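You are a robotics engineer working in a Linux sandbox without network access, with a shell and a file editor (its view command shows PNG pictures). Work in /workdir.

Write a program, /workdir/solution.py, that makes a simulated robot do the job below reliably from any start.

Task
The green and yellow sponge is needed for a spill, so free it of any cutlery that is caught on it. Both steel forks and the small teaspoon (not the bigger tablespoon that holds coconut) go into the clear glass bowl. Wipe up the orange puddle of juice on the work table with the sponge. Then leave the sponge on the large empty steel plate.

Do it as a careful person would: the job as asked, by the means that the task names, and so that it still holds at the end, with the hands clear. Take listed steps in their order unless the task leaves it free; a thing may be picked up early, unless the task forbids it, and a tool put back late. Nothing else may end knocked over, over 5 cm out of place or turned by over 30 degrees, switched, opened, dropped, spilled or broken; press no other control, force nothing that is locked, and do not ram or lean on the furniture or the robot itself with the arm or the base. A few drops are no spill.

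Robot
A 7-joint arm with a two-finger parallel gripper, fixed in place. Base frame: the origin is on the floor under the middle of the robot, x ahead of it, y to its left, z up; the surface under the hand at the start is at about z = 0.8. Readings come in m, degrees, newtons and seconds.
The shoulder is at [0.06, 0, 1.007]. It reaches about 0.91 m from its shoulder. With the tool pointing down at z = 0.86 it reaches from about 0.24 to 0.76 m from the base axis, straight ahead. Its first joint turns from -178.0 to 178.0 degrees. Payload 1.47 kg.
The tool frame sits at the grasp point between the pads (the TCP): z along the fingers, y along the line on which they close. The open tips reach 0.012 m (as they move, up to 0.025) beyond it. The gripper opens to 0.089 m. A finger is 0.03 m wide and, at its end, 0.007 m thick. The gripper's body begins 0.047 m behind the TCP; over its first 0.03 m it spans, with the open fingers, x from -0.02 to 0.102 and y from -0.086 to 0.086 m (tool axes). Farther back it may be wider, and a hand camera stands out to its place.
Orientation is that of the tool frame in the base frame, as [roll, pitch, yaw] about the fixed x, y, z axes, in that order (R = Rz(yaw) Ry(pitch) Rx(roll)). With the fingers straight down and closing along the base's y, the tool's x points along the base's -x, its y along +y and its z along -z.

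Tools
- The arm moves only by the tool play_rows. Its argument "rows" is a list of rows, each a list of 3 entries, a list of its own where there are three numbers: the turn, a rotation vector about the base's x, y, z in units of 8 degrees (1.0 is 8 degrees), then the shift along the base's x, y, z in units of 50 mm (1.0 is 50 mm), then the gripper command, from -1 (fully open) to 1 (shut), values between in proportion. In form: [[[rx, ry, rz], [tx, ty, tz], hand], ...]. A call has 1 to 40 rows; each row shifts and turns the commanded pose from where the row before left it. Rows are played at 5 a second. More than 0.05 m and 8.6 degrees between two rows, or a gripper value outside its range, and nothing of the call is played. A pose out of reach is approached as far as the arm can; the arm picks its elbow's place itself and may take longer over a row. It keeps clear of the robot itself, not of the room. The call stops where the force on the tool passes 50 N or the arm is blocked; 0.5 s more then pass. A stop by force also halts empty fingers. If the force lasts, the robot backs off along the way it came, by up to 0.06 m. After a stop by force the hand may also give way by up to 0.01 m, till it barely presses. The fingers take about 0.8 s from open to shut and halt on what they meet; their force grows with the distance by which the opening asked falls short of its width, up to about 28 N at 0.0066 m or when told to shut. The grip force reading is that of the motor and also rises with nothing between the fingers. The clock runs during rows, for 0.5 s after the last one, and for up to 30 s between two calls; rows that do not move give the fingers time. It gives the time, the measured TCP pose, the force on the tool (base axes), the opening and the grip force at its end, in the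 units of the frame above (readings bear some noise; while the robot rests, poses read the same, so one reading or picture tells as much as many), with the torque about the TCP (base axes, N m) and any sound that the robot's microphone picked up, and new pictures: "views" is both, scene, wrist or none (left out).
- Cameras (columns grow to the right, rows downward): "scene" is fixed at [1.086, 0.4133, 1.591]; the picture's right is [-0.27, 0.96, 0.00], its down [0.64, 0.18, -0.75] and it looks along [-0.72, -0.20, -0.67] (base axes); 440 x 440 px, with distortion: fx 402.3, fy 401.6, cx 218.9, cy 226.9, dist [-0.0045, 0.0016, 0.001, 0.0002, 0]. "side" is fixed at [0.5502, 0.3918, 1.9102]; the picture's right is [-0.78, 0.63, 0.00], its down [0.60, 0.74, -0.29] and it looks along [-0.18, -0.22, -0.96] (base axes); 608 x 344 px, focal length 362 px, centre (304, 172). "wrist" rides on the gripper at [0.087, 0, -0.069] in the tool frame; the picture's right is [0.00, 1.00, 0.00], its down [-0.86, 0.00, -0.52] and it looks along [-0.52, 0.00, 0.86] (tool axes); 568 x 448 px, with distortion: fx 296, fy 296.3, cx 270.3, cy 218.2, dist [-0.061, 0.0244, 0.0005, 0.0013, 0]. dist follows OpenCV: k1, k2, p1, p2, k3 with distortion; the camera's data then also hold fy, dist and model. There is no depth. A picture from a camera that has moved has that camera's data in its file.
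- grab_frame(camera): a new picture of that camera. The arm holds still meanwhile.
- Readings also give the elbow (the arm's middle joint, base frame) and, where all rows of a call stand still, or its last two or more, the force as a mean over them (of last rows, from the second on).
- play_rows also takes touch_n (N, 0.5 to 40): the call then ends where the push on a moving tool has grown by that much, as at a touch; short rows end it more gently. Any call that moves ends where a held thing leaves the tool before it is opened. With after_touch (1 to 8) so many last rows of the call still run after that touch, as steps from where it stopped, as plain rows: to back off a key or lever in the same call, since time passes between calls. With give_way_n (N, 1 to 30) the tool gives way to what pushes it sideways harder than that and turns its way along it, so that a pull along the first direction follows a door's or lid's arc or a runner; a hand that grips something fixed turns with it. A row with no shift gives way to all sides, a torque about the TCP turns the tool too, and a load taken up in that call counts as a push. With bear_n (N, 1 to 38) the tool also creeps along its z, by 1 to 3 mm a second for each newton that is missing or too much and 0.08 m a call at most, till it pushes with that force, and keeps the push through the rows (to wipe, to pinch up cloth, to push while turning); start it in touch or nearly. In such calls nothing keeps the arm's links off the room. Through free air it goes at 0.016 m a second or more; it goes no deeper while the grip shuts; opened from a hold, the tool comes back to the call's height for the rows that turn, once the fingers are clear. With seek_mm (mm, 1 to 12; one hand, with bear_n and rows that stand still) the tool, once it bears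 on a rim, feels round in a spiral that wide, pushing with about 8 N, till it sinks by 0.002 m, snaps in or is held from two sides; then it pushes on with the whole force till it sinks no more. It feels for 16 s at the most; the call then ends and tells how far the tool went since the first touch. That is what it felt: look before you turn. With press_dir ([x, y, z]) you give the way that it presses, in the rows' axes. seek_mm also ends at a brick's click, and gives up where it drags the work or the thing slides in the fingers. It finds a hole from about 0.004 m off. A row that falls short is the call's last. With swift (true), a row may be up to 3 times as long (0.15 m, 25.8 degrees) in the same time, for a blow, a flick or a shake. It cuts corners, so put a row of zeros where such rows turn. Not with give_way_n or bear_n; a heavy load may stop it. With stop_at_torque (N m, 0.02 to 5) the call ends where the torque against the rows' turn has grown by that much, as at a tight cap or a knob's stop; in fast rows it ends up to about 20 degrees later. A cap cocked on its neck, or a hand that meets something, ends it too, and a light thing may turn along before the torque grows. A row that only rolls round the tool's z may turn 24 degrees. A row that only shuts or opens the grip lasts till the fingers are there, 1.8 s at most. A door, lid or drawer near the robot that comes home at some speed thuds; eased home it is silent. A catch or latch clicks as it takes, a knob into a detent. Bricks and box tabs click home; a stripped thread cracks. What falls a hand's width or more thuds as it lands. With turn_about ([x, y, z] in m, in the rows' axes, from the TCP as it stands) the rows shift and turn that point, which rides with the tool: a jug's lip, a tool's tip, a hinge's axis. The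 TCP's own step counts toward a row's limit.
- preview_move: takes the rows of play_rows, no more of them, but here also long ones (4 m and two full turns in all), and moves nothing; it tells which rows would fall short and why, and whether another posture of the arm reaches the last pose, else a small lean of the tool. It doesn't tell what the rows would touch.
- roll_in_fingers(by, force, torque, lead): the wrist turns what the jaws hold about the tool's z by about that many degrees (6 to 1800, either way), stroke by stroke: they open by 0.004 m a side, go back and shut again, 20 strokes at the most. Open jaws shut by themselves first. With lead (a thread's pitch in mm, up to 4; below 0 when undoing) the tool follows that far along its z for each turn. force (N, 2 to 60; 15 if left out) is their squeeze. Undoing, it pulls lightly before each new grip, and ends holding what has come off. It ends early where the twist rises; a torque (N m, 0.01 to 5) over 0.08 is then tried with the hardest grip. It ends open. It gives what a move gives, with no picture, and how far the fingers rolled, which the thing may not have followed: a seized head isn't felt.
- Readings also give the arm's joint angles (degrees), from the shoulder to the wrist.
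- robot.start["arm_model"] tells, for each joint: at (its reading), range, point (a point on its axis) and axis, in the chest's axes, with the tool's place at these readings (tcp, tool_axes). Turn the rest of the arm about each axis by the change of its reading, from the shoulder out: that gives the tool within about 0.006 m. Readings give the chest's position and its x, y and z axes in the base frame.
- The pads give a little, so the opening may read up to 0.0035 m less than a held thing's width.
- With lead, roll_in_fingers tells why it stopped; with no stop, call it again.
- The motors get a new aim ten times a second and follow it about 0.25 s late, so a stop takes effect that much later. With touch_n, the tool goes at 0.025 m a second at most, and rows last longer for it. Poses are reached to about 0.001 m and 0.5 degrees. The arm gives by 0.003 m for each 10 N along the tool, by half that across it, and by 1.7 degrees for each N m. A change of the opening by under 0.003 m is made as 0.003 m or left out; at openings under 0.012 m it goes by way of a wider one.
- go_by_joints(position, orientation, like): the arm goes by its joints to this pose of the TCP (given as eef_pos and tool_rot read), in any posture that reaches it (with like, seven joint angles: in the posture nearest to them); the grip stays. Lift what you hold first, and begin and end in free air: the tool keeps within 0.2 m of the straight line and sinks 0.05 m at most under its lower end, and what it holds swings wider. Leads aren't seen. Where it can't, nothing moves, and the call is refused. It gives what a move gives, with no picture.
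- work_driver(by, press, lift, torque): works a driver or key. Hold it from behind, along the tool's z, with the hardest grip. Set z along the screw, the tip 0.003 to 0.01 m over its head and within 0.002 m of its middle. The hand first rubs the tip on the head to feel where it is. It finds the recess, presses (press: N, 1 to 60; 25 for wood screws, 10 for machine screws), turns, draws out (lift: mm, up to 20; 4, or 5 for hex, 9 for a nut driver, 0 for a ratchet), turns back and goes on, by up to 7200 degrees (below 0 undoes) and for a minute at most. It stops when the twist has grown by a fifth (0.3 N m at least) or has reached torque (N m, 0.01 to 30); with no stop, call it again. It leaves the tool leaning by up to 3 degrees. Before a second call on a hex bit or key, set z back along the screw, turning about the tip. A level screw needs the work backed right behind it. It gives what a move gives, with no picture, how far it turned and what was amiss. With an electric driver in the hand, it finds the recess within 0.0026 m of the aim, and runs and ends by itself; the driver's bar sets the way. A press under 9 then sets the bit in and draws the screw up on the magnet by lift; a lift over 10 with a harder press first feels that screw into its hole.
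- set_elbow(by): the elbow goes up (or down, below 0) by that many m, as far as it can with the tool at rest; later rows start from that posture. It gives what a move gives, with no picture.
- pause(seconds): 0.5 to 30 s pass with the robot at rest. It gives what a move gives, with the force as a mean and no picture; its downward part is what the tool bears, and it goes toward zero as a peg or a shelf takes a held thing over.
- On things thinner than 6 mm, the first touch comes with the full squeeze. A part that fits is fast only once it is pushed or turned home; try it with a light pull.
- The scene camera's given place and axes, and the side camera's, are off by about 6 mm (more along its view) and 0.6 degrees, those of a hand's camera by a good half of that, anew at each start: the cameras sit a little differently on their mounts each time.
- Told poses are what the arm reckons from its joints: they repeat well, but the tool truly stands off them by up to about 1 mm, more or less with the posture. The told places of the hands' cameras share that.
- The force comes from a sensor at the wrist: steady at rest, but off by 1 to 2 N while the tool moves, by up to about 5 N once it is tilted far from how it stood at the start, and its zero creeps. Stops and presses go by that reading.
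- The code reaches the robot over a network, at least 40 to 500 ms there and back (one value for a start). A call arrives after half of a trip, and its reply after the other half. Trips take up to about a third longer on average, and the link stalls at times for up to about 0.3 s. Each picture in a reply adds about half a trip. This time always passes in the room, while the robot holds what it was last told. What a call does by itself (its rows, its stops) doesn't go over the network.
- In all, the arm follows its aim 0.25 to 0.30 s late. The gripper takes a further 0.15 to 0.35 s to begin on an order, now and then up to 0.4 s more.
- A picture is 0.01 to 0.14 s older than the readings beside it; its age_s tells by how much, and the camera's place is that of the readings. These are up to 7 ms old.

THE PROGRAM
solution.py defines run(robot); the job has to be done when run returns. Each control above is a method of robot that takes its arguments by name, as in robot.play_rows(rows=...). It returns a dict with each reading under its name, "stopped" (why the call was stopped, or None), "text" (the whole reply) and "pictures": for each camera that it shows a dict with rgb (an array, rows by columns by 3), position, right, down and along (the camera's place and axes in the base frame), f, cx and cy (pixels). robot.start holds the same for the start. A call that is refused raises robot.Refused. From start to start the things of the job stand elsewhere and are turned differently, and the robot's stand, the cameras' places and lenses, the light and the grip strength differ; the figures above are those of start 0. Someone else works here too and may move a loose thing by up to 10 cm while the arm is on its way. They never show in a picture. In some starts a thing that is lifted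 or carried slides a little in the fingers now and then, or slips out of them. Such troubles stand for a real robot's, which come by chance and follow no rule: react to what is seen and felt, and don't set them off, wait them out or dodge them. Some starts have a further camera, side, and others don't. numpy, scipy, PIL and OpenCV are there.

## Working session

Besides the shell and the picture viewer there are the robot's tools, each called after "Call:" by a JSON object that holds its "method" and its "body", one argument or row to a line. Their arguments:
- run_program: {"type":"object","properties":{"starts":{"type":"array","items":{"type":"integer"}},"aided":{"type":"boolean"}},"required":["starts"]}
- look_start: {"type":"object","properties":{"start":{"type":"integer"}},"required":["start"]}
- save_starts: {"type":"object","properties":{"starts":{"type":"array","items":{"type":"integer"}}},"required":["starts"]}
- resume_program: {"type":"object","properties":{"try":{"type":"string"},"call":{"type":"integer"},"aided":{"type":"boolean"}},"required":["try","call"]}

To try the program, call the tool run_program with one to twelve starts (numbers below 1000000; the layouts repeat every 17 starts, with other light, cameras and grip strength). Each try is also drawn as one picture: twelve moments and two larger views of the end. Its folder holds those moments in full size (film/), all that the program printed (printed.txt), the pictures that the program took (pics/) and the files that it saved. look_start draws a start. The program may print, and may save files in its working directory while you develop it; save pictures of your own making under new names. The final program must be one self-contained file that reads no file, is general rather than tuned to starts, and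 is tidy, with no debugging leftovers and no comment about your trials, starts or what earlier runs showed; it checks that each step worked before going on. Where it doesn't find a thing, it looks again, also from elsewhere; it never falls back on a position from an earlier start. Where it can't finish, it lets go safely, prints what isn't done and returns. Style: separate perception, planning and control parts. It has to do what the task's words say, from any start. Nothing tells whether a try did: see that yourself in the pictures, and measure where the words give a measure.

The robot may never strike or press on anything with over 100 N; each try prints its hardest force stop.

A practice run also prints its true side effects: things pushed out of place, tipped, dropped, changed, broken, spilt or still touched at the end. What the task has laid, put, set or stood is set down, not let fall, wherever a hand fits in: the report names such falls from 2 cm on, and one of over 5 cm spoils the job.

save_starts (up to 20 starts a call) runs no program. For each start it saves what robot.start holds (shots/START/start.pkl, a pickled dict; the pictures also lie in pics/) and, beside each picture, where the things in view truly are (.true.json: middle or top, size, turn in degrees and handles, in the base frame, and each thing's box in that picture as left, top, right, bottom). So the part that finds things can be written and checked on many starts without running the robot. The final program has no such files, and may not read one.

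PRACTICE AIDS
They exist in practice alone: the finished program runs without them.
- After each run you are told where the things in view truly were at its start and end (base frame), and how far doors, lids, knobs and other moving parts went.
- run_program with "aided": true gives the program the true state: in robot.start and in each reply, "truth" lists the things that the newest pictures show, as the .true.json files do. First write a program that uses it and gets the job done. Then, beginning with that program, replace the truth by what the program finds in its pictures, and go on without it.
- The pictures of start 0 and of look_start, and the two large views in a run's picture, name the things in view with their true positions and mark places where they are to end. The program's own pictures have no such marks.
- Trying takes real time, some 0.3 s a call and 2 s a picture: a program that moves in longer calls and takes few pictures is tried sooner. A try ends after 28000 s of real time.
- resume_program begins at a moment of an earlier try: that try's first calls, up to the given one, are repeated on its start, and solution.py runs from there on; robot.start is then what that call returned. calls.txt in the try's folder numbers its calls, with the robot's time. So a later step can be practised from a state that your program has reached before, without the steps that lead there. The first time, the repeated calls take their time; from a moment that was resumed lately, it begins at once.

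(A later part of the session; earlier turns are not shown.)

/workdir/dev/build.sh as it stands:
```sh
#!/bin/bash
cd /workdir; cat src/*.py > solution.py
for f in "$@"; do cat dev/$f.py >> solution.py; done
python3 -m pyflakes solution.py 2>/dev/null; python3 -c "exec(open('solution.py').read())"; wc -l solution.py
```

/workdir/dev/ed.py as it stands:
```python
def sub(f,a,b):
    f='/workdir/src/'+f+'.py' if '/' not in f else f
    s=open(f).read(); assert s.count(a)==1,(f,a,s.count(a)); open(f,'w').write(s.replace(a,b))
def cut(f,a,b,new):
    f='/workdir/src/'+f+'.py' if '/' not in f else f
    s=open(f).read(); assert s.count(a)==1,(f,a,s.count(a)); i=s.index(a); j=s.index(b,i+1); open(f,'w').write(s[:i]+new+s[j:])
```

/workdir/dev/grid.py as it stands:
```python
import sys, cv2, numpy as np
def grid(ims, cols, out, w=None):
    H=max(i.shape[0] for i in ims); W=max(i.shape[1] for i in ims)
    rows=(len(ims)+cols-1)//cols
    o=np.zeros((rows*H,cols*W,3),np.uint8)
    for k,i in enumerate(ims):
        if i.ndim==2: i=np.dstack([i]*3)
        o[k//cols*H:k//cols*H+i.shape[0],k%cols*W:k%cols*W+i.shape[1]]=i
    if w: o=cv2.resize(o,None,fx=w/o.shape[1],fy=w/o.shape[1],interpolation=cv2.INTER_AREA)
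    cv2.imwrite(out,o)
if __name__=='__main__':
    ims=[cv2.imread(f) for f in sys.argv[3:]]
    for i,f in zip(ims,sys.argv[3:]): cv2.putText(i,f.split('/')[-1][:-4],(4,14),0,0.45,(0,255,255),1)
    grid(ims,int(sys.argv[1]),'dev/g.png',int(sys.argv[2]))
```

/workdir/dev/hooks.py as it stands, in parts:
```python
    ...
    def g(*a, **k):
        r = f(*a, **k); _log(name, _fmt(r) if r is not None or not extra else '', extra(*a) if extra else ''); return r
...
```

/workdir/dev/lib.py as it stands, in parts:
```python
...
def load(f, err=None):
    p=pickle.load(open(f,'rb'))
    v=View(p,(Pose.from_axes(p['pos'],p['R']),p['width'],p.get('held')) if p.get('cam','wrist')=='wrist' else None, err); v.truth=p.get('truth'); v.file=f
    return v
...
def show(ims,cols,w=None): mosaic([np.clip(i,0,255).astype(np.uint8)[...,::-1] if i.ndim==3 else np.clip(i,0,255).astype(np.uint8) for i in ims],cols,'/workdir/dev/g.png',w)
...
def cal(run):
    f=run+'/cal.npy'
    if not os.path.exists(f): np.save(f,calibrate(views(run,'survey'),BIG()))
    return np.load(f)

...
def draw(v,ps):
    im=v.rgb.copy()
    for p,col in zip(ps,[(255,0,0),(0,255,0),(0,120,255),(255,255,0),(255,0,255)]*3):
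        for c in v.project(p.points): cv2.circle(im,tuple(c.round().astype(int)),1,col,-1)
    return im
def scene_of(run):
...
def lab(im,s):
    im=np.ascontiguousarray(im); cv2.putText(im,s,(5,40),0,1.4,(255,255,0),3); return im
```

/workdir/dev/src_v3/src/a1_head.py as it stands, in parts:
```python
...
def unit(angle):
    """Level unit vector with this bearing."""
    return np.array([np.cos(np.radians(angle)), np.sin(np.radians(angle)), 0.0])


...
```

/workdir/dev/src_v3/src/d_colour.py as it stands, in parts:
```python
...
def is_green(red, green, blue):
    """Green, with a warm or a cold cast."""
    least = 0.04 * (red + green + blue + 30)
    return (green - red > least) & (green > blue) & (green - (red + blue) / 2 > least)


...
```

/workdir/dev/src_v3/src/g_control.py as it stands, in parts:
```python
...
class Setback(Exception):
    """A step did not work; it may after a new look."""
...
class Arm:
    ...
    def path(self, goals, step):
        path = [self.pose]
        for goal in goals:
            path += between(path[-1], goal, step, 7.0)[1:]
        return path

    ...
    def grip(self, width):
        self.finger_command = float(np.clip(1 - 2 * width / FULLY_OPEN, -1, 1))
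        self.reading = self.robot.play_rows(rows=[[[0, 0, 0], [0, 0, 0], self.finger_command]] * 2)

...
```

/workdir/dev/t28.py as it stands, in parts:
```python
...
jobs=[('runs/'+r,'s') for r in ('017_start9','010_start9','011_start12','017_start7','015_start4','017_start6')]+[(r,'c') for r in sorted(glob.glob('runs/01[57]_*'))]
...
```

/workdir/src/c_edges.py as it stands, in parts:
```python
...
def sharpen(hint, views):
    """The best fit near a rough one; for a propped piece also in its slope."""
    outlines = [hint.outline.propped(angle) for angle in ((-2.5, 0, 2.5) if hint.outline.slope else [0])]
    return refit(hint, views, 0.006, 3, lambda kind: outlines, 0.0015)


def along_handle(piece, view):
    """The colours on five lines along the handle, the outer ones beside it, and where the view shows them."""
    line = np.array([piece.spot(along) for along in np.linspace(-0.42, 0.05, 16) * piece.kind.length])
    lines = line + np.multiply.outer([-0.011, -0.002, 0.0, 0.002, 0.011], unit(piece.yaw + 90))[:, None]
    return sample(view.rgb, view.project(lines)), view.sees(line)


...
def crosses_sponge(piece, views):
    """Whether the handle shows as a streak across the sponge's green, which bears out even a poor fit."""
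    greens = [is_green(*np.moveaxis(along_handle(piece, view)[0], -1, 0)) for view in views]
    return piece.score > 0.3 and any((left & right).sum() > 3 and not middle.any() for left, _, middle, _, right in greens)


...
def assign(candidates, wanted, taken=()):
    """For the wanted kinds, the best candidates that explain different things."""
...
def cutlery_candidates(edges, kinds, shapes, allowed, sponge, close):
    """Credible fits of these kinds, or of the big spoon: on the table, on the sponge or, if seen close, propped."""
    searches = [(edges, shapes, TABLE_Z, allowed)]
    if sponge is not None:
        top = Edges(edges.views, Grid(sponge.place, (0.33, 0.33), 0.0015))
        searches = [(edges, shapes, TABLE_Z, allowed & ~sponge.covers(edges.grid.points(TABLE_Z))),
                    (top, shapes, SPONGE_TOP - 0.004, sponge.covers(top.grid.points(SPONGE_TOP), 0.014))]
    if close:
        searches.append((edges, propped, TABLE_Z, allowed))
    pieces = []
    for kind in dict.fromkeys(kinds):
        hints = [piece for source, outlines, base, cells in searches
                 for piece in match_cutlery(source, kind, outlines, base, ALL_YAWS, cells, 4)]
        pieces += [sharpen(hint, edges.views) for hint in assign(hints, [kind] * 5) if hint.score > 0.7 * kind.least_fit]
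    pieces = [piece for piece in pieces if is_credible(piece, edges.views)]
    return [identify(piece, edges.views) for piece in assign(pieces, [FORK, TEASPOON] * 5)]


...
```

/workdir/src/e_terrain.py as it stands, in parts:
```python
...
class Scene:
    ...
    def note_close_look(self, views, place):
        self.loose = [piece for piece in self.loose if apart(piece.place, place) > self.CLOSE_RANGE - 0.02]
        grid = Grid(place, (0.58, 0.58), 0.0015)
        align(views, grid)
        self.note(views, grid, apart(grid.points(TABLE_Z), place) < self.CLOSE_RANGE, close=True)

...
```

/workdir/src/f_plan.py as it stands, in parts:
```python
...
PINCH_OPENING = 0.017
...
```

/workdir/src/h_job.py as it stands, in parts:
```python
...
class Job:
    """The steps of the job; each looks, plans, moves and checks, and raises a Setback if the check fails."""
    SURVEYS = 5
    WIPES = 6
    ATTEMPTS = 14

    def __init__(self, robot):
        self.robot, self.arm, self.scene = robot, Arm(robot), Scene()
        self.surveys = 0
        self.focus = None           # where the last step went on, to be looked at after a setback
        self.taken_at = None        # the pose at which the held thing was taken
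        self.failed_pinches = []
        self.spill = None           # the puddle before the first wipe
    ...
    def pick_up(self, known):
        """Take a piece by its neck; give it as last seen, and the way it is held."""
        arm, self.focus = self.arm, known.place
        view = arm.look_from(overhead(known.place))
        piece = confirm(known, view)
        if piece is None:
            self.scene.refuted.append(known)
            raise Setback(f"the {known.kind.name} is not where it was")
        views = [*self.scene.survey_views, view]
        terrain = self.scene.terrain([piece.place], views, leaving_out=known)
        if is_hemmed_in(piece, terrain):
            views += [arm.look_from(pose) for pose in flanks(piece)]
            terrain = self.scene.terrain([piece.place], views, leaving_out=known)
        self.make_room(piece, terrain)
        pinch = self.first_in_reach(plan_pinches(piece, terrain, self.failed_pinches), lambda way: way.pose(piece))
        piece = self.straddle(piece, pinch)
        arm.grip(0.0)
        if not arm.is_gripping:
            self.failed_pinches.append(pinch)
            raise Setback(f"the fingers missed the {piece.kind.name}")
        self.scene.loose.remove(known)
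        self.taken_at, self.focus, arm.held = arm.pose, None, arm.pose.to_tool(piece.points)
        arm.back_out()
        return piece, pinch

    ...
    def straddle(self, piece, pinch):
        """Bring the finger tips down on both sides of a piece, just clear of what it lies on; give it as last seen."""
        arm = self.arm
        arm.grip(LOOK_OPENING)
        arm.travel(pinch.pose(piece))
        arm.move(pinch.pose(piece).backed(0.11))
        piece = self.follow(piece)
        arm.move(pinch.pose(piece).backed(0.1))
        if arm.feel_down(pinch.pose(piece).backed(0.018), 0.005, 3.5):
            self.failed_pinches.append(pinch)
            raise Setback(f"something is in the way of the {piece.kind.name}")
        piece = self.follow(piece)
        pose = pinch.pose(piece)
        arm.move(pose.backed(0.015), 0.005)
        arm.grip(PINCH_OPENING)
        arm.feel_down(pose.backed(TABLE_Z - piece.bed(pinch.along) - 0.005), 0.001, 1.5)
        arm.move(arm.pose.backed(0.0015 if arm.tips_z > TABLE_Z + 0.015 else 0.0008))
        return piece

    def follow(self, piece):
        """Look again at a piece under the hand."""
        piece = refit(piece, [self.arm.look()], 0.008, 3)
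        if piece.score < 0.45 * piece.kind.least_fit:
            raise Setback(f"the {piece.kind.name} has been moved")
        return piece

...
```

```bash
cd /workdir; cat > /tmp/e.py <<'E'
exec(open('/workdir/dev/ed.py').read())
sub('h_job','''            self.failed_pinches.append(pinch)
            raise Setback(f"the fingers missed the {piece.kind.name}")
''','''            arm.grip(PINCH_OPENING)
            self.failed_pinches.append(pinch)
            raise Setback(f"the fingers missed the {piece.kind.name}")
''')
sub('h_job','ATTEMPTS = 14','ATTEMPTS = 18')
E
python3 /tmp/e.py; dev/build.sh hooks
```

```text
1928 solution.py
```

Call:
{"method": "resume_program", "body": {
  "try": "031_start40009",
  "call": 37
}}

```text
start 40009: the program ran to its end; ended at 585 s after 204 calls; force stops 0; side effects: none; picture: runs/033_start40009/film.png
truly, at the start (base frame, m): fork middle [0.393, -0.023, 0.838], turned -90.0 degrees; glass mixing bowl middle [0.322, -0.306, 0.844], turned -19.0 degrees; teaspoon middle [0.355, -0.026, 0.838], turned -90.0 degrees; fork middle [0.696, -0.027, 0.811], turned 160.0 degrees; sponge middle [0.37, -0.02, 0.816]; draining plate middle [0.543, 0.276, 0.809], turned 164.0 degrees; lid latch middle [0.653, -0.115, 0.904], slid to 0.0 (shut 0.0, open 0.009)
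truly, at the end (base frame, m): fork middle [0.349, -0.333, 0.858], turned 133.0 degrees; glass mixing bowl middle [0.322, -0.305, 0.844], turned -18.0 degrees; teaspoon middle [0.315, -0.283, 0.836], turned -105.0 degrees; fork middle [0.344, -0.279, 0.868], turned -167.0 degrees; sponge middle [0.542, 0.275, 0.82]; draining plate middle [0.543, 0.276, 0.809], turned 164.0 degrees; kitchen scale tare button middle [0.517, 0.455, 0.819], slid to -0.0 (shut 0.0, open 0.002); pulse button middle [0.74, 0.231, 0.874], slid to -0.0 (shut 0.0, open 0.004); speed dial middle [0.735, 0.285, 0.868], turned to 0.0 degrees (shut 0.0, open 135.0); grinder jar lid middle [0.75, 0.1, 0.823], turned -90.0 degrees; kitchen scale middle [0.6, 0.515, 0.809], turned -87.0 degrees; mixer grinder middle [0.838, 0.27, 0.876], turned -90.0 degrees; lid latch middle [0.653, -0.115, 0.904], slid to 0.0 (shut 0.0, open 0.009)
truly, parts that move: lid latch slides from 0 (shut) to 9 (open) mm: 0 at the start, 0 to 0 on the way, 0 at the end; jar spindle turns from 0 (shut) to 360 (open) degrees: -0 at the start, -0 to -0 on the way, -0 at the end; pulse button slides from 0 (shut) to 4 (open) mm: -0 at the start, -0 to -0 on the way, -0 at the end; speed dial turns from 0 (shut) to 135 (open) degrees: 0 at the start, 0 to 0 on the way, 0 at the end; kitchen scale tare button slides from 0 (shut) to 2 (open) mm: -0 at the start, -0 to -0 on the way, -0 at the end; drive coupler turns from 0 (shut) to 360 (open) degrees: -0 at the start, -0 to -0 on the way, -0 at the end
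setback t=168 pic11: the fingers missed the teaspoon
setback t=239 pic18: the fork has been moved
```

```bash
cd /workdir; cat > dev/k.sh <<'E'
for r in "$@"; do echo == $r; grep -E "note |SETBACK|first_in_reach Pinch|follow [ft]|grip .*g[12][0-9]|DEV|find_in_bowl" runs/$r/log.txt | sed -E 's/\[\[[0-9. ,-]*\] \[[0-9. ,-]*\]\]//; s/\[tablespoon.*//; s/s0 d0.00//g; s/ F\[[^]]*\]//; s/ o-1//g' | cut -c1-200; done
E
bash dev/k.sh 033_start40009 | head -30; cat > dev/t69.py <<'E'
exec(open('/workdir/dev/lib.py').read())
run=sys.argv[1]
show([lab(load(glob.glob(run+'/p%03d_*.pkl'%int(n))[0]).rgb*1.3,n) for n in sys.argv[2:]],3,1500)
E
python3 dev/t69.py runs/033_start40009 14 17 18
```

```text
== 033_start40009
 112.3 note   [fork(0.62 [0.695, -0.027, 0.8] 160) teaspoon(0.56 [0.36, -0.03, 0.828] -95)] 
 149.1 first_in_reach Pinch(along=-0.003, turn=180, pitch=0, roll=0) 
 155.4 follow teaspoon(0.70 [0.361, -0.028, 0.828] -94 o0) 
 160.4 follow teaspoon(0.65 [0.361, -0.027, 0.828] -94 o0) 
 166.9 grip  Pose([0.361, -0.024, 0.865] h87 p0 r-0) w0.0000 g22.1
 168.5 SETBACK the fingers missed the teaspoon Pose([0.361, -0.024, 0.865] h87 p0 r-0) w0.0167 g0.1
 188.0 note   [fork(0.62 [0.695, -0.027, 0.8] 160) fork(0.78 [0.394, -0.05, 0.8] -54)s22 d0.08 teaspoon(0.45 [0.371, -0.032, 0.828] -92)] 
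 224.3 first_in_reach Pinch(along=-0.045, turn=180, pitch=-12, roll=9) 
 233.1 follow fork(0.43 [0.392, -0.047, 0.8] -54)s22 d0.08 
 239.2 SETBACK the fork has been moved Pose([0.366, -0.0, 0.879] h126 p-12 r9) w0.0258 g0.1
 260.4 note   [fork(0.62 [0.695, -0.027, 0.8] 160) fork(0.78 [0.394, -0.05, 0.8] -54)s25 d0.08 teaspoon(0.47 [0.371, -0.03, 0.828] -92)] 
 293.9 first_in_reach Pinch(along=-0.045, turn=180, pitch=0, roll=0) 
 301.9 follow fork(0.64 [0.39, -0.044, 0.8] -54)s25 d0.08 
 308.2 follow fork(0.23 [0.387, -0.04, 0.8] -54)s25 d0.08 
 318.7 grip  Pose([0.361, -0.003, 0.862] h126 p-0 r-0) w0.0106 g28.8
 341.0 find_in_bowl fork(0.38 [0.347, -0.334, 0.852] 130)s30 d0.00 
 360.1 first_in_reach Pinch(along=-0.003, turn=180, pitch=0, roll=0) 
 365.9 follow teaspoon(0.86 [0.369, -0.029, 0.828] -88 o0) 
 371.0 follow teaspoon(0.64 [0.371, -0.03, 0.828] -87 o0) 
 379.0 grip  Pose([0.37, -0.027, 0.858] h93 p0 r-0) w0.0068 g27.9
 402.9 find_in_bowl teaspoon(0.62 [0.316, -0.285, 0.826] -106)s22 d0.00 
 416.8 first_in_reach Pinch(along=-0.003, turn=180, pitch=0, roll=0) 
 425.0 follow fork(0.90 [0.697, -0.029, 0.8] 160 o0) 
 430.1 follow fork(0.85 [0.695, -0.028, 0.8] 160 o0) 
 439.4 grip  Pose([0.698, -0.028, 0.827] h-21 p-0 r-0) w0.0080 g28.0
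 472.5 find_in_bowl None 
 494.8 find_in_bowl fork(0.40 [0.344, -0.28, 0.852] -168)s21 d0.00 
 584.7 note   [] 
```

View /workdir/dev/g.png

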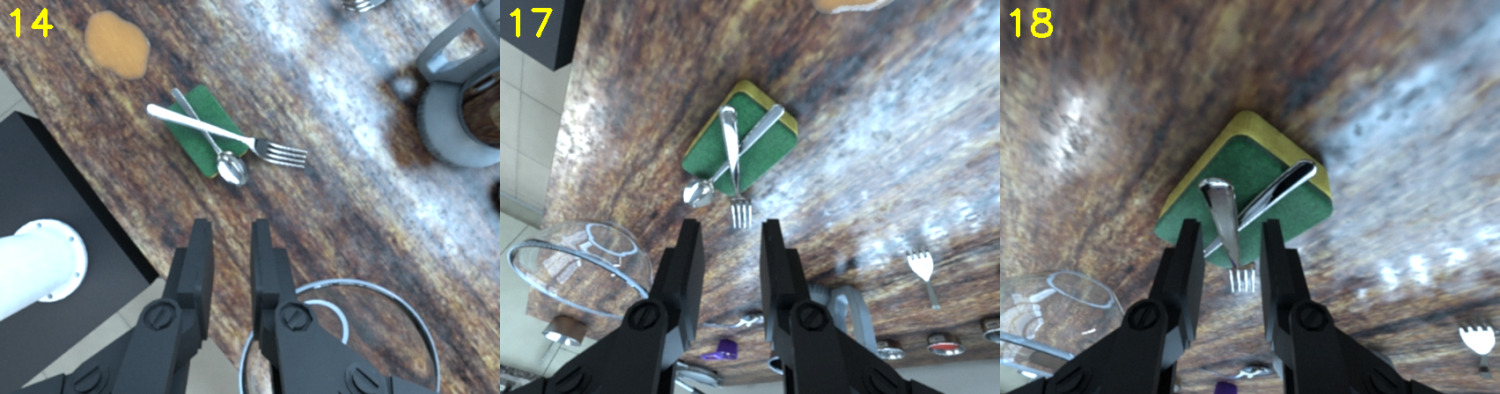

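```bash
cd /workdir; cat > /tmp/e.py <<'E'
exec(open('/workdir/dev/ed.py').read())
sub('h_job','''        piece = self.straddle(piece, pinch)
        arm.grip(0.0)
        if not arm.is_gripping:
            arm.grip(PINCH_OPENING)
            self.failed_pinches.append(pinch)
            raise Setback(f"the fingers missed the {piece.kind.name}")
''','''        try:
            piece = self.straddle(piece, pinch)
            self.close_on(piece)
        except Setback:
            self.failed_pinches.append(pinch)
            raise
''')
sub('h_job','''            self.failed_pinches.append(pinch)
            raise Setback(f"something is in the way of the {piece.kind.name}")
        piece = self.follow(piece)
''','''            raise Setback(f"something is in the way of the {piece.kind.name}")
        if not piece.outline.slope:     # a propped piece points at the camera from here
            piece = self.follow(piece)
''')
sub('h_job','''    def follow(self, piece):''','''    def close_on(self, piece):
        self.arm.grip(0.0)
        if not self.arm.is_gripping:
            self.arm.grip(PINCH_OPENING)
            raise Setback(f"the fingers missed the {piece.kind.name}")

    def follow(self, piece):''')
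E
python3 /tmp/e.py; awk 'length>120{print FILENAME": "FNR}' src/*.py; sed -n 120,185p src/h_job.py
```

```text
src/c_edges.py: 147
src/c_edges.py: 205
        if not self.scene.loose:
            self.count_bowl()

    def pick_up(self, known):
        """Take a piece by its neck; give it as last seen, and the way it is held."""
        arm, self.focus = self.arm, known.place
        view = arm.look_from(overhead(known.place))
        piece = confirm(known, view)
        if piece is None:
            self.scene.refuted.append(known)
            raise Setback(f"the {known.kind.name} is not where it was")
        views = [*self.scene.survey_views, view]
        terrain = self.scene.terrain([piece.place], views, leaving_out=known)
        if is_hemmed_in(piece, terrain):
            views += [arm.look_from(pose) for pose in flanks(piece)]
            terrain = self.scene.terrain([piece.place], views, leaving_out=known)
        self.make_room(piece, terrain)
        pinch = self.first_in_reach(plan_pinches(piece, terrain, self.failed_pinches), lambda way: way.pose(piece))
        try:
            piece = self.straddle(piece, pinch)
            self.close_on(piece)
        except Setback:
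            self.failed_pinches.append(pinch)
            raise
        self.scene.loose.remove(known)
        self.taken_at, self.focus, arm.held = arm.pose, None, arm.pose.to_tool(piece.points)
        arm.back_out()
        return piece, pinch

    def make_room(self, piece, terrain):
        """Push aside a sponge that leaves no room for a finger, or rake out a piece that the fingers fail to get at."""
        stroke = plan_shove(piece, self.scene.sponge)
        if stroke is None and len(self.failed_pinches) > 1 and not piece.is_raised and is_hemmed_in(piece, terrain):
            stroke = self.first_in_reach(plan_rakes(piece, terrain), lambda ends: ends[0])
        if stroke is not None:
            self.failed_pinches = []
            self.arm.sweep(*stroke)
            raise Setback(f"room had to be made for taking the {piece.kind.name}")

    def straddle(self, piece, pinch):
        """Bring the finger tips down on both sides of a piece, just clear of what it lies on; give it as last seen."""
        arm = self.arm
        arm.grip(LOOK_OPENING)
        arm.travel(pinch.pose(piece))
        arm.move(pinch.pose(piece).backed(0.11))
        piece = self.follow(piece)
        arm.move(pinch.pose(piece).backed(0.1))
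        if arm.feel_down(pinch.pose(piece).backed(0.018), 0.005, 3.5):
            raise Setback(f"something is in the way of the {piece.kind.name}")
        if not piece.outline.slope:     # a propped piece points at the camera from here
            piece = self.follow(piece)
        pose = pinch.pose(piece)
        arm.move(pose.backed(0.015), 0.005)
        arm.grip(PINCH_OPENING)
        arm.feel_down(pose.backed(TABLE_Z - piece.bed(pinch.along) - 0.005), 0.001, 1.5)
        arm.move(arm.pose.backed(0.0015 if arm.tips_z > TABLE_Z + 0.015 else 0.0008))
        return piece

    def close_on(self, piece):
        self.arm.grip(0.0)
        if not self.arm.is_gripping:
            self.arm.grip(PINCH_OPENING)
            raise Setback(f"the fingers missed the {piece.kind.name}")

    def follow(self, piece):
        """Look again at a piece under the hand."""
```

```bash
cd /workdir; cat > /tmp/e.py <<'E'
exec(open('/workdir/dev/ed.py').read())
sub('c_edges','''    greens = [is_green(*np.moveaxis(along_handle(piece, view)[0], -1, 0)) for view in views]
    return piece.score > 0.3 and any((left & right).sum() > 3 and not middle.any() for left, _, middle, _, right in greens)
''','''    greens = [is_green(*np.moveaxis(along_handle(piece, view)[0][::2], -1, 0)) for view in views]
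    return piece.score > 0.3 and any((left & right).sum() > 3 and not middle.any() for left, middle, right in greens)
''')
sub('c_edges','''        pieces += [sharpen(hint, edges.views) for hint in assign(hints, [kind] * 5) if hint.score > 0.7 * kind.least_fit]
''','''        pieces += [sharpen(hint, edges.views) for hint in assign(hints, [kind] * 5)
                   if hint.score > 0.7 * kind.least_fit]
''')
E
python3 /tmp/e.py
cat > dev/t70.py <<'E'
exec(open('/workdir/dev/lib.py').read())
cv2.setNumThreads(1)
part=int(sys.argv[1]); jobs=[]
for run in sorted(glob.glob('runs/02[2-9]_*')):
    if not os.path.exists(run+'/cal.npy') or len(glob.glob(run+'/p*_survey.pkl'))<8: continue
    fs=sorted(glob.glob(run+'/p*_lookaround.pkl'))
    pairs=list(zip(fs[::2],fs[1::2]))[:2]
    cb=sorted(glob.glob(run+'/p*_checkbowl.pkl')); num=lambda f:int(os.path.basename(f)[1:4])
    pairs+=[(b,c) for a,b,c in zip(cb,cb[1:],cb[2:]) if num(c)-num(a)==2][:1]
    jobs+=[(run,p) for p in pairs]
print(len(jobs))
ims=[]
for run,pair in jobs[part::2]:
    vs=[load(f,cal(run)) for f in pair]; S=scene_of(run); S.loose=[]
    place=np.mean([v.place+0.06*unit(v.tool[0].heading) for v in vs],0)
    S.note_close_look(vs,place)
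    print(run[5:],os.path.basename(pair[0]),[(p.kind.name,p.outline.slope,round(p.score,2),p.outline.doubt) for p in S.loose],flush=True)
    if any(p.outline.slope for p in S.loose):
        im=draw(vs[0],[p for p in S.loose if p.outline.slope]); ims.append(lab(im,run[5:8]+run[14:]+os.path.basename(pair[0])[:4]))
pickle.dump(ims,open('dev/fp%d.pk'%part,'wb'))
E
(OMP_NUM_THREADS=1 timeout 560 python3 dev/t70.py 0 > dev/fp0.txt 2>&1 &) ; OMP_NUM_THREADS=1 timeout 560 python3 dev/t70.py 1 > dev/fp1.txt 2>&1; sleep 15; cat dev/fp0.txt dev/fp1.txt
```

```text
48
023_start1701 p027_checkbowl.pkl []
023_start1702 p030_lookaround.pkl []
023_start1705 p015_checkbowl.pkl []
024_start1702 p021_checkbowl.pkl []
024_start1705 p029_lookaround.pkl [('fork', 0.0, 0.62, 0.0)]
024_start1712 p021_checkbowl.pkl []
025_start1713 p024_lookaround.pkl [('fork', 0.0, 0.82, 0.0)]
025_start1714 p024_lookaround.pkl [('teaspoon', 0.0, 0.59, 0.0)]
025_start1715 p023_lookaround.pkl [('fork', 0.0, 0.88, 0.0), ('fork', 0.0, 0.7, 0.0), ('teaspoon', 0.0, 0.62, 0.0)]
025_start1716 p024_lookaround.pkl [('fork', 0.0, 0.67, 0.0)]
48
023_start1702 p020_lookaround.pkl []
023_start1702 p015_checkbowl.pkl []
023_start1706 p021_checkbowl.pkl []
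024_start1705 p024_lookaround.pkl [('fork', 0.0, 0.72, 0.0)]
024_start1709 p021_checkbowl.pkl []
025_start1713 p012_lookaround.pkl [('teaspoon', 0.0, 0.79, 0.0)]
025_start1714 p012_lookaround.pkl []
025_start1715 p012_lookaround.pkl [('fork', 0.0, 0.79, 0.0), ('teaspoon', 0.0, 0.59, 0.0)]
025_start1716 p012_lookaround.pkl [('fork', 0.0, 0.67, 0.0)]
```

```bash
cd /workdir; sed -i 's/for run,pair in jobs\[part::2\]/for run,pair in jobs[20:][::-1][part::2]/' dev/t70.py; (OMP_NUM_THREADS=1 OPENBLAS_NUM_THREADS=1 nohup python3 dev/t70.py 0 > dev/fp0.txt 2>&1 &) ; OMP_NUM_THREADS=1 OPENBLAS_NUM_THREADS=1 python3 dev/t70.py 1 > dev/fp1.txt 2>&1; sleep 30; cat dev/fp0.txt dev/fp1.txt
```

```text
Still running in the background as job /tmp/bash_jobs.1000/4dfe1692f546 (pid 11273).
```

```bash
cd /workdir; cat dev/fp0.txt dev/fp1.txt; pgrep -f t70
```

```text
48
029_start3106 p027_checkbowl.pkl []
029_start3105 p024_lookaround.pkl []
029_start3101 p055_lookaround.pkl []
029_start3100 p021_checkbowl.pkl []
029_start2013 p021_checkbowl.pkl []
028_start2010 p021_checkbowl.pkl []
028_start2007 p021_checkbowl.pkl []
028_start2005 p024_lookaround.pkl [('fork', 0.0, 0.85, 0.0)]
028_start2003 p024_lookaround.pkl [('fork', 0.0, 0.69, 0.0)]
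028_start2001 p024_lookaround.pkl [('fork', 0.0, 0.78, 0.0)]
027_start1716 p013_lookaround.pkl [('fork', 0.0, 0.68, 0.0)]
026_start1716 p025_lookaround.pkl [('fork', 0.0, 0.7, 0.0)]
025_start1720 p017_lookaround.pkl [('fork', 0.0, 0.8, 0.0), ('teaspoon', 0.0, 0.9, 0.0), ('fork', 0.0, 0.72, 0.0)]
025_start1717 p032_checkbowl.pkl []
48
029_start3105 p026_lookaround.pkl []
029_start3104 p024_lookaround.pkl [('fork', 0.0, 0.65, 0.0)]
029_start3101 p041_lookaround.pkl []
029_start2016 p021_checkbowl.pkl []
028_start2011 p027_checkbowl.pkl []
028_start2009 p021_checkbowl.pkl [('fork', 0.0, 0.63, 0.0)]
028_start2006 p015_checkbowl.pkl []
028_start2004 p024_lookaround.pkl [('fork', 0.0, 0.77, 0.0)]
028_start2001 p032_checkbowl.pkl []
027_start1716 p020_lookaround.pkl [('fork', 0.0, 0.67, 0.0)]
026_start1716 p031_lookaround.pkl [('fork', 0.0, 0.64, 0.0)]
025_start1720 p027_checkbowl.pkl [('fork', 0.0, 0.59, 0.0), ('fork', 0.0, 0.55, 0.0)]
025_start1720 p012_lookaround.pkl [('fork', 0.0, 0.82, 0.0), ('fork', 0.0, 0.76, 0.0), ('teaspoon', 0.0, 0.78, 0.0)]
025_start1717 p024_lookaround.pkl [('fork', 0.0, 0.79, 0.0)]
```

```bash
cd /workdir; for x in "029_start3105 25" "029_start3105 27" "029_start3101 42" "029_start3101 56" "025_start1714 13" "023_start1702 21" "023_start1702 31"; do set -- $x; echo "$x: $(grep -A4 "pic $2 lookaround" runs/$1/log.txt | grep ' note ' | cut -c1-220)"; done; grep SETBACK runs/029_start3101/log.txt runs/029_start3105/log.txt | cut -c1-200
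```

```text
029_start3105 25:  212.7 note  [[0.62, 0.058, 0.8] [0.201, 0.603, 0.8]] [] [tablespoon(inf [0.758, 0.196, 0.8] 122 o0)] [0.179, 0.391, 0.8]
029_start3105 27:  240.0 note  [[0.62, 0.058, 0.8] [0.201, 0.603, 0.8]] [] [tablespoon(inf [0.758, 0.196, 0.8] 122 o0)] [0.179, 0.391, 0.8]
029_start3101 42:  376.1 note  [[0.411, -0.422, 0.8] [0.55, 0.283, 0.8]] [] [tablespoon(0.43 [0.624, -0.393, 0.8] 78 o0)] [0.352, 0.151, 0.8]
029_start3101 56:  477.1 note  [[0.411, -0.422, 0.8] [0.552, 0.285, 0.8]] [] [tablespoon(0.43 [0.624, -0.393, 0.8] 78 o0)] [0.352, 0.151, 0.8]
025_start1714 13:  115.7 note  [[0.309, -0.444, 0.8] [0.569, 0.249, 0.8]] [fork(0.68 [0.503, 0.028, 0.8] 83 o0) teaspoon(0.67 [0.355, -0.028, 0.828] -88 o0)] [tablespoon(inf [0.621, -0.396, 0.8] 78 o0)] [0.351, 0.15, 0.8]
023_start1702 21:  187.0 note  [[0.568, -0.035, 0.8] [0.288, 0.58, 0.8]] [fork(0.51 [0.247, 0.345, 0.8] 46 o0)] [tablespoon(inf [0.757, 0.195, 0.8] 122 o0)] [0.179, 0.389, 0.8]
023_start1702 31:  311.0 note  [[0.562, -0.033, 0.8] [0.288, 0.58, 0.8]] [] [tablespoon(inf [0.757, 0.195, 0.8] 122 o0)] [0.179, 0.389, 0.8]
runs/029_start3101/log.txt: 344.5 SETBACK the sponge does not go down on the plate Pose([0.547, 0.283, 0.844] h30 p0 r0) F[-0.5, -0.3, 1.2] w0.0461 g6.0
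runs/029_start3101/log.txt: 444.9 SETBACK the sponge does not go down on the plate Pose([0.549, 0.284, 0.844] h30 p0 r0) F[0.1, 0.2, 1.5] w0.0464 g6.0
runs/029_start3101/log.txt: 545.7 SETBACK the sponge does not go down on the plate Pose([0.546, 0.282, 0.843] h30 p0 r-0) F[0.0, 0.0, 1.3] w0.0464 g7.0
runs/029_start3105/log.txt: 196.8 SETBACK the fork has been moved Pose([0.48, 0.441, 0.843] h210 p0 r0) F[0.3, 0.1, 0.3] w0.0259 g0.0
```

```bash
cd /workdir; dev/build.sh hooks twist
```

```text
1968 solution.py
```

Call:
{"method": "run_program", "body": {
  "starts": [41009,41010,41011,41012,41013,41014]
}}

```text
start 41009: the program ran to its end; ended at 326 s after 130 calls; force stops 0; side effects: sponge was dropped, not set down; sponge was laid on the spill, not wiped over it; picture: runs/034_start41009/film.png
truly, at the start (base frame, m): fork middle [0.4, 0.297, 0.838], turned -45.0 degrees; glass mixing bowl middle [0.673, 0.034, 0.844], turned -36.0 degrees; teaspoon middle [0.375, 0.268, 0.838], turned -45.0 degrees; fork middle [0.476, 0.343, 0.811], turned 158.0 degrees; sponge middle [0.382, 0.283, 0.816]; draining plate middle [0.301, 0.639, 0.809], turned -51.0 degrees
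truly, at the end (base frame, m): fork middle [0.71, 0.037, 0.86], turned -170.0 degrees; glass mixing bowl middle [0.673, 0.034, 0.844], turned -36.0 degrees; teaspoon middle [0.715, 0.0, 0.871], turned 177.0 degrees; fork middle [0.476, 0.343, 0.811], turned 158.0 degrees; sponge middle [0.674, 0.045, 0.829]; draining plate middle [0.301, 0.639, 0.809], turned -51.0 degrees; tablespoon middle [0.824, 0.195, 0.809], turned -56.0 degrees; coconut slice middle [0.779, 0.245, 0.806], turned -56.0 degrees; coconut slice middle [0.791, 0.241, 0.811], turned -57.0 degrees; coconut slice middle [0.799, 0.248, 0.808], turned -56.0 degrees; lid latch middle [0.649, 0.416, 0.904], slid to 0.0 (shut 0.0, open 0.009)
truly, parts that move: kitchen scale tare button slides from 0 (shut) to 2 (open) mm: -0 at the start, -0 to -0 on the way, -0 at the end; pulse button slides from 0 (shut) to 4 (open) mm: -0 at the start, -0 to -0 on the way, -0 at the end; lid latch slides from 0 (shut) to 9 (open) mm: 0 at the start, 0 to 0 on the way, 0 at the end; speed dial turns from 0 (shut) to 135 (open) degrees: 0 at the start, 0 to 0 on the way, 0 at the end; drive coupler turns from 0 (shut) to 360 (open) degrees: -0 at the start, -0 to -0 on the way, -0 at the end; jar spindle turns from 0 (shut) to 360 (open) degrees: -0 at the start, -0 to -0 on the way, -0 at the end
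setback t=94 pic11: what the hand held has slipped out
setback t=244 pic23: room had to be made for taking the teaspoon
two done

start 41010: the program ran to its end; ended at 439 s after 163 calls; force stops 0; side effects: sponge was laid on the spill, not wiped over it; picture: runs/034_start41010/film.png
truly, at the start (base frame, m): fork middle [0.364, 0.333, 0.838], turned -45.0 degrees; glass mixing bowl middle [0.651, 0.071, 0.844], turned -145.0 degrees; teaspoon middle [0.34, 0.303, 0.838], turned -45.0 degrees; fork middle [0.635, 0.288, 0.811], turned -47.0 degrees; sponge middle [0.347, 0.318, 0.816]; draining plate middle [0.404, 0.511, 0.809], turned -138.0 degrees
truly, at the end (base frame, m): fork middle [0.654, 0.109, 0.858], turned -93.0 degrees; glass mixing bowl middle [0.651, 0.071, 0.844], turned -145.0 degrees; teaspoon middle [0.669, 0.061, 0.834], turned 176.0 degrees; fork middle [0.635, 0.288, 0.811], turned -47.0 degrees; sponge middle [0.373, 0.331, 0.816]; draining plate middle [0.404, 0.511, 0.809], turned -138.0 degrees; tablespoon middle [0.789, 0.23, 0.809], turned -56.0 degrees; coconut slice middle [0.744, 0.28, 0.806], turned -56.0 degrees; coconut slice middle [0.755, 0.276, 0.811], turned -57.0 degrees; coconut slice middle [0.763, 0.283, 0.808], turned -56.0 degrees; grinder jar middle [0.665, 0.399, 0.856], turned -45.0 degrees; lid latch middle [0.614, 0.451, 0.904], slid to 0.0 (shut 0.0, open 0.009); jar spindle middle [0.681, 0.383, 0.831], turned to -0.0 degrees (shut 0.0, open 360.0)
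truly, parts that move: lid latch slides from 0 (shut) to 9 (open) mm: 0 at the start, 0 to 0 on the way, 0 at the end; jar spindle turns from 0 (shut) to 360 (open) degrees: -0 at the start, -0 to -0 on the way, -0 at the end; pulse button slides from 0 (shut) to 4 (open) mm: -0 at the start, -0 to -0 on the way, -0 at the end; speed dial turns from 0 (shut) to 135 (open) degrees: 0 at the start, 0 to 0 on the way, 0 at the end; kitchen scale tare button slides from 0 (shut) to 2 (open) mm: -0 at the start, -0 to -0 on the way, -0 at the end
setback t=95 pic11: what the hand held has slipped out
setback t=178 pic16: what the hand held has slipped out
setback t=358 pic31: room had to be made for taking the teaspoon
two done

start 41011: the program ran to its end; ended at 615 s after 223 calls; force stops 0; side effects: sponge was laid on the spill, not wiped over it; picture: runs/034_start41011/film.png
truly, at the start (base frame, m): fork middle [0.393, -0.023, 0.838], turned -90.0 degrees; glass mixing bowl middle [0.408, -0.423, 0.844], turned 157.0 degrees; teaspoon middle [0.355, -0.026, 0.838], turned -90.0 degrees; fork middle [0.561, 0.075, 0.811], turned -159.0 degrees; sponge middle [0.37, -0.02, 0.816]; draining plate middle [0.549, 0.282, 0.809], turned 105.0 degrees; lid latch middle [0.653, -0.115, 0.904], slid to 0.0 (shut 0.0, open 0.009); grinder jar middle [0.652, -0.188, 0.856], turned -90.0 degrees; jar spindle middle [0.652, -0.211, 0.831], turned to -0.0 degrees (shut 0.0, open 360.0)
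truly, at the end (base frame, m): fork middle [0.441, -0.404, 0.859], turned -150.0 degrees; glass mixing bowl middle [0.408, -0.423, 0.844], turned 157.0 degrees; teaspoon middle [0.402, -0.432, 0.833], turned 120.0 degrees; fork middle [0.561, 0.075, 0.811], turned -159.0 degrees; sponge middle [0.361, -0.036, 0.816]; draining plate middle [0.549, 0.282, 0.809], turned 105.0 degrees; tablespoon middle [0.621, -0.395, 0.809], turned -101.0 degrees; coconut slice middle [0.624, -0.328, 0.806], turned -101.0 degrees; coconut slice middle [0.629, -0.339, 0.811], turned -102.0 degrees; coconut slice middle [0.64, -0.34, 0.808], turned -101.0 degrees; grinder jar middle [0.652, -0.188, 0.856], turned -90.0 degrees; lid latch middle [0.653, -0.115, 0.904], slid to 0.0 (shut 0.0, open 0.009); jar spindle middle [0.652, -0.211, 0.831], turned to -0.0 degrees (shut 0.0, open 360.0)
truly, parts that move: lid latch slides from 0 (shut) to 9 (open) mm: 0 at the start, 0 to 0 on the way, 0 at the end; jar spindle turns from 0 (shut) to 360 (open) degrees: -0 at the start, -0 to -0 on the way, -0 at the end; pulse button slides from 0 (shut) to 4 (open) mm: -0 at the start, -0 to -0 on the way, -0 at the end; drive coupler turns from 0 (shut) to 360 (open) degrees: -0 at the start, -0 to -0 on the way, -0 at the end; speed dial turns from 0 (shut) to 135 (open) degrees: 0 at the start, 0 to 0 on the way, 0 at the end; kitchen scale tare button slides from 0 (shut) to 2 (open) mm: -0 at the start, -0 to -0 on the way, -0 at the end
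setback t=98 pic11: what the hand held has slipped out
setback t=177 pic16: what the hand held has slipped out
setback t=259 pic22: the fingers missed the fork
setback t=336 pic27: room had to be made for taking the fork
setback t=494 pic41: the arm fell short of a pose
setback t=498 pic41: the arm finds no way to a pose
setback t=509 pic42: the arm finds no way to a pose
setback t=528 pic43: room had to be made for taking the teaspoon
two done

start 41012: the program ran to its end; ended at 531 s after 198 calls; force stops 0; side effects: sponge was laid on the spill, not wiped over it; picture: runs/034_start41012/film.png
truly, at the start (base frame, m): fork middle [0.393, -0.023, 0.838], turned -90.0 degrees; glass mixing bowl middle [0.322, -0.306, 0.844], turned -19.0 degrees; teaspoon middle [0.355, -0.026, 0.838], turned -90.0 degrees; fork middle [0.696, -0.027, 0.811], turned 160.0 degrees; sponge middle [0.37, -0.02, 0.816]; draining plate middle [0.543, 0.276, 0.809], turned 164.0 degrees; lid latch middle [0.653, -0.115, 0.904], slid to 0.0 (shut 0.0, open 0.009)
truly, at the end (base frame, m): fork middle [0.349, -0.335, 0.859], turned 138.0 degrees; glass mixing bowl middle [0.322, -0.306, 0.844], turned -19.0 degrees; teaspoon middle [0.319, -0.279, 0.837], turned -124.0 degrees; fork middle [0.696, -0.027, 0.811], turned 160.0 degrees; sponge middle [0.369, -0.024, 0.816]; draining plate middle [0.543, 0.276, 0.809], turned 164.0 degrees
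truly, parts that move: lid latch slides from 0 (shut) to 9 (open) mm: 0 at the start, 0 to 0 on the way, 0 at the end; jar spindle turns from 0 (shut) to 360 (open) degrees: -0 at the start, -0 to -0 on the way, -0 at the end; pulse button slides from 0 (shut) to 4 (open) mm: -0 at the start, -0 to -0 on the way, -0 at the end; drive coupler turns from 0 (shut) to 360 (open) degrees: -0 at the start, -0 to -0 on the way, -0 at the end; speed dial turns from 0 (shut) to 135 (open) degrees: 0 at the start, 0 to 0 on the way, 0 at the end; kitchen scale tare button slides from 0 (shut) to 2 (open) mm: -0 at the start, -0 to -0 on the way, -0 at the end
setback t=98 pic11: what the hand held has slipped out
setback t=296 pic25: what the hand held has slipped out
setback t=374 pic31: what the hand held has slipped out
setback t=448 pic37: what the hand held has slipped out
two done

start 41013: the program ran to its end; ended at 501 s after 192 calls; force stops 0; side effects: sponge was laid on the spill, not wiped over it; picture: runs/034_start41013/film.png
truly, at the start (base frame, m): fork middle [0.393, 0.027, 0.838], turned -90.0 degrees; glass mixing bowl middle [0.286, -0.41, 0.844], turned 90.0 degrees; teaspoon middle [0.355, 0.024, 0.838], turned -90.0 degrees; fork middle [0.47, -0.157, 0.811], turned 126.0 degrees; sponge middle [0.37, 0.03, 0.816]; draining plate middle [0.53, 0.282, 0.809], turned -85.0 degrees; lid latch middle [0.653, -0.065, 0.904], slid to 0.0 (shut 0.0, open 0.009)
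truly, at the end (base frame, m): fork middle [0.313, -0.439, 0.858], turned 138.0 degrees; glass mixing bowl middle [0.286, -0.41, 0.844], turned 90.0 degrees; teaspoon middle [0.271, -0.411, 0.835], turned 54.0 degrees; fork middle [0.47, -0.157, 0.811], turned 126.0 degrees; sponge middle [0.398, 0.011, 0.816]; draining plate middle [0.53, 0.282, 0.809], turned -85.0 degrees
truly, parts that move: lid latch slides from 0 (shut) to 9 (open) mm: 0 at the start, 0 to 0 on the way, 0 at the end; kitchen scale tare button slides from 0 (shut) to 2 (open) mm: -0 at the start, -0 to -0 on the way, -0 at the end; pulse button slides from 0 (shut) to 4 (open) mm: -0 at the start, -0 to -0 on the way, -0 at the end; speed dial turns from 0 (shut) to 135 (open) degrees: 0 at the start, 0 to 0 on the way, 0 at the end; drive coupler turns from 0 (shut) to 360 (open) degrees: -0 at the start, -0 to -0 on the way, -0 at the end; jar spindle turns from 0 (shut) to 360 (open) degrees: -0 at the start, -0 to -0 on the way, -0 at the end
setback t=95 pic11: what the hand held has slipped out
setback t=234 pic21: the teaspoon is not where it was
setback t=298 pic27: the fingers missed the teaspoon
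setback t=359 pic33: the fingers missed the teaspoon
setback t=418 pic38: room had to be made for taking the teaspoon
two done

start 41014: the program ran to its end; ended at 882 s after 327 calls; force stops 0; side effects: sponge was laid on the spill, not wiped over it; picture: runs/034_start41014/film.png
truly, at the start (base frame, m): fork middle [0.393, -0.023, 0.838], turned -90.0 degrees; glass mixing bowl middle [0.305, -0.284, 0.844], turned -24.0 degrees; teaspoon middle [0.355, -0.026, 0.838], turned -90.0 degrees; fork middle [0.509, -0.016, 0.811], turned -114.0 degrees; sponge middle [0.37, -0.02, 0.816]; draining plate middle [0.527, 0.223, 0.809], turned 91.0 degrees; lid latch middle [0.653, -0.115, 0.904], slid to 0.0 (shut 0.0, open 0.009); grinder jar middle [0.652, -0.188, 0.856], turned -90.0 degrees; jar spindle middle [0.652, -0.211, 0.831], turned to -0.0 degrees (shut 0.0, open 360.0); coconut slice middle [0.624, -0.328, 0.806], turned -101.0 degrees; coconut slice middle [0.629, -0.339, 0.811], turned -102.0 degrees
truly, at the end (base frame, m): fork middle [0.327, -0.324, 0.86], turned 100.0 degrees; glass mixing bowl middle [0.305, -0.284, 0.844], turned -24.0 degrees; teaspoon middle [0.321, -0.288, 0.834], turned 160.0 degrees; fork middle [0.332, -0.248, 0.86], turned -145.0 degrees; sponge middle [0.31, -0.007, 0.816]; draining plate middle [0.527, 0.223, 0.809], turned 91.0 degrees
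truly, parts that move: lid latch slides from 0 (shut) to 9 (open) mm: 0 at the start, 0 to 0 on the way, 0 at the end; jar spindle turns from 0 (shut) to 360 (open) degrees: -0 at the start, -0 to -0 on the way, -0 at the end; pulse button slides from 0 (shut) to 4 (open) mm: -0 at the start, -0 to -0 on the way, -0 at the end; drive coupler turns from 0 (shut) to 360 (open) degrees: -0 at the start, -0 to -0 on the way, -0 at the end; speed dial turns from 0 (shut) to 135 (open) degrees: 0 at the start, 0 to 0 on the way, 0 at the end; kitchen scale tare button slides from 0 (shut) to 2 (open) mm: -0 at the start, -0 to -0 on the way, -0 at the end
setback t=96 pic11: what the hand held has slipped out
setback t=260 pic23: what the hand held has slipped out
setback t=404 pic37: the teaspoon does not go down into the bowl
setback t=506 pic43: what the hand held has slipped out
setback t=673 pic56: room had to be made for taking the teaspoon
setback t=731 pic61: what the hand held has slipped out
setback t=793 pic66: room had to be made for taking the teaspoon
None
```

```bash
cd /workdir; bash dev/k.sh 034_start41009 | tail -n +5; sed -n '/^ 2[6-9][0-9]\./,$p' runs/034_start41009/log.txt | cut -c1-170 | head -40; ls runs/034_start41009/*.pkl | tail -22 | xargs -n1 basename | tr '\n' ' '
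```

```text
  76.1 follow fork(0.59 [0.399, 0.298, 0.828] -44 o0) 
  85.2 grip  Pose([0.398, 0.3, 0.858] h135 p-0 r0) w0.0084 g28.2
  93.0 DEV SLIP Pose([0.396, 0.268, 0.922] h103 p-10 r0)
  93.8 SETBACK what the hand held has slipped out Pose([0.396, 0.268, 0.922] h103 p-10 r0) w0.0000 g22.7
 109.6 note   [teaspoon(0.78 [0.366, 0.224, 0.8] -28) fork(0.65 [0.477, 0.343, 0.8] 159) fork(0.70 [0.398, 0.226, 0.8] -101)s18 d0.08] 
 147.4 first_in_reach Pinch(along=-0.003, turn=180, pitch=32, roll=17) 
 155.0 follow fork(0.80 [0.398, 0.225, 0.8] -100)s18 d0.08 
 172.2 grip  Pose([0.402, 0.22, 0.844] h80 p32 r17) w0.0031 g25.3
 197.3 find_in_bowl fork(0.53 [0.719, 0.036, 0.852] 0)s26 d0.13 
 226.5 grip  Pose([0.362, 0.24, 1.037] h39 p31 r-0) w0.0000 g22.5
 244.1 SETBACK room had to be made for taking the teaspoon Pose([0.369, 0.264, 0.844] h-29 p-0 r-0) w0.0000 g22.7
 256.0 note   [fork(0.65 [0.477, 0.343, 0.8] 159) teaspoon(0.82 [0.366, 0.223, 0.8] -28)] 
 273.5 first_in_reach Pinch(along=-0.003, turn=180, pitch=0, roll=0) 
 281.9 follow teaspoon(0.92 [0.367, 0.223, 0.8] -30 o0) 
 287.3 follow teaspoon(0.61 [0.369, 0.222, 0.8] -30 o0) 
 296.6 grip  Pose([0.367, 0.224, 0.826] h150 p-0 r0) w0.0067 g27.3
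 325.4 find_in_bowl teaspoon(0.61 [0.717, -0.002, 0.826] 176)s22 d0.00 
 273.5    pic 26 pickup 
 273.5 first_in_reach Pinch(along=-0.003, turn=180, pitch=0, roll=0) 
 277.3 grip  Pose([0.377, 0.125, 1.036] h96 p31 r-0) F[-0.4, -0.3, 0.3] w0.0260 g0.0
 281.9    pic 27 follow 
 281.9 follow teaspoon(0.92 [0.367, 0.223, 0.8] -30 o0)s0 d0.00 
 287.3 feel_down False Pose([0.366, 0.225, 0.843] h151 p-0 r0) F[-0.2, -0.5, -0.3] w0.0260 g0.0 goal z 0.843
 287.3    pic 28 follow 
 287.3 follow teaspoon(0.61 [0.369, 0.222, 0.8] -30 o0)s0 d0.00 
 289.9 grip  Pose([0.367, 0.223, 0.84] h150 p0 r-0) F[-0.2, -0.3, 0.1] w0.0168 g0.0
 294.0 feel_down True Pose([0.367, 0.223, 0.825] h150 p-0 r-0) F[-0.3, -0.3, 0.3] w0.0168 g0.1 goal z 0.820
 296.6 grip  Pose([0.367, 0.224, 0.826] h150 p-0 r0) F[-0.4, -0.3, 0.0] w0.0067 g27.3
 298.0 first_in_reach Pose([0.706, -0.001, 0.894] h-17 p25 r0) 
 298.0 carry 33 [10, 10, 10, 14, 14, 17, 19, 18, 18] Pose([0.706, -0.001, 0.982] h-17 p25 r0)
 306.8    GLIDE FAILED Pose([0.707, -0.002, 0.982] h-17 p25 r0) -> Pose([0.706, -0.001, 0.982] h-17 p25 r0) [31.8, 20.9, -34.1, 100.6, 5.9, 37.9, 15.1]
 308.7    GLIDE FAILED Pose([0.707, -0.001, 1.02] h-17 p25 r0) -> Pose([0.706, -0.001, 1.02] h-17 p25 r0) [32.0, 19.0, -34.6, 96.6, 4.4, 43.5, 15.6]
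 310.2 take_posture True [3.9, 16.1, -2.3, 96.3, -10.1, 44.3, 24.3]
 310.2    pic 29 dishshift 
 310.2 dish_shift [0.0, 0.0, 0.0] 
 310.2 go_over Pose([0.706, -0.001, 0.894] h-17 p25 r0) 
 315.7 feel_down False Pose([0.706, -0.001, 0.913] h-17 p25 r0) F[-0.5, 0.1, -0.6] w0.0067 g27.2 goal z 0.914
 319.1 feel_down True Pose([0.707, -0.002, 0.893] h-17 p25 r0) F[-0.7, -0.1, 0.2] w0.0067 g27.3 goal z 0.879
 319.1    pic 30 dishshift 
 319.1 dish_shift [0.0, -0.002, 0.0] 
 320.9 grip  Pose([0.707, -0.002, 0.893] h-17 p25 r0) F[-0.6, -0.1, -0.6] w0.0221 g0.1
 325.4    pic 31 checkbowl 
 325.4 find_in_bowl teaspoon(0.61 [0.717, -0.002, 0.826] 176 o-1)s22 d0.00 
p010_follow.pkl p011_follow.pkl p012_lookaround.pkl p013_lookaround.pkl p014_pickup.pkl p015_pickup.pkl p016_pickup.pkl p017_follow.pkl p018_dishshift.pkl p019_dishshift.pkl p020_checkbowl.pkl p021_pickup.pkl p022_pickup.pkl p023_pickup.pkl p024_lookaround.pkl p025_lookaround.pkl p026_pickup.pkl p027_follow.pkl p028_follow.pkl p029_dishshift.pkl p030_dishshift.pkl p031_checkbowl.pkl 
```

```bash
cd /workdir; sed -i 's/,3,1500)/,4,1700)/' dev/t69.py; python3 dev/t69.py runs/034_start41009 12 17 18 19 21 24 26 27 28 29 30 31
```

```text
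(no output)
```

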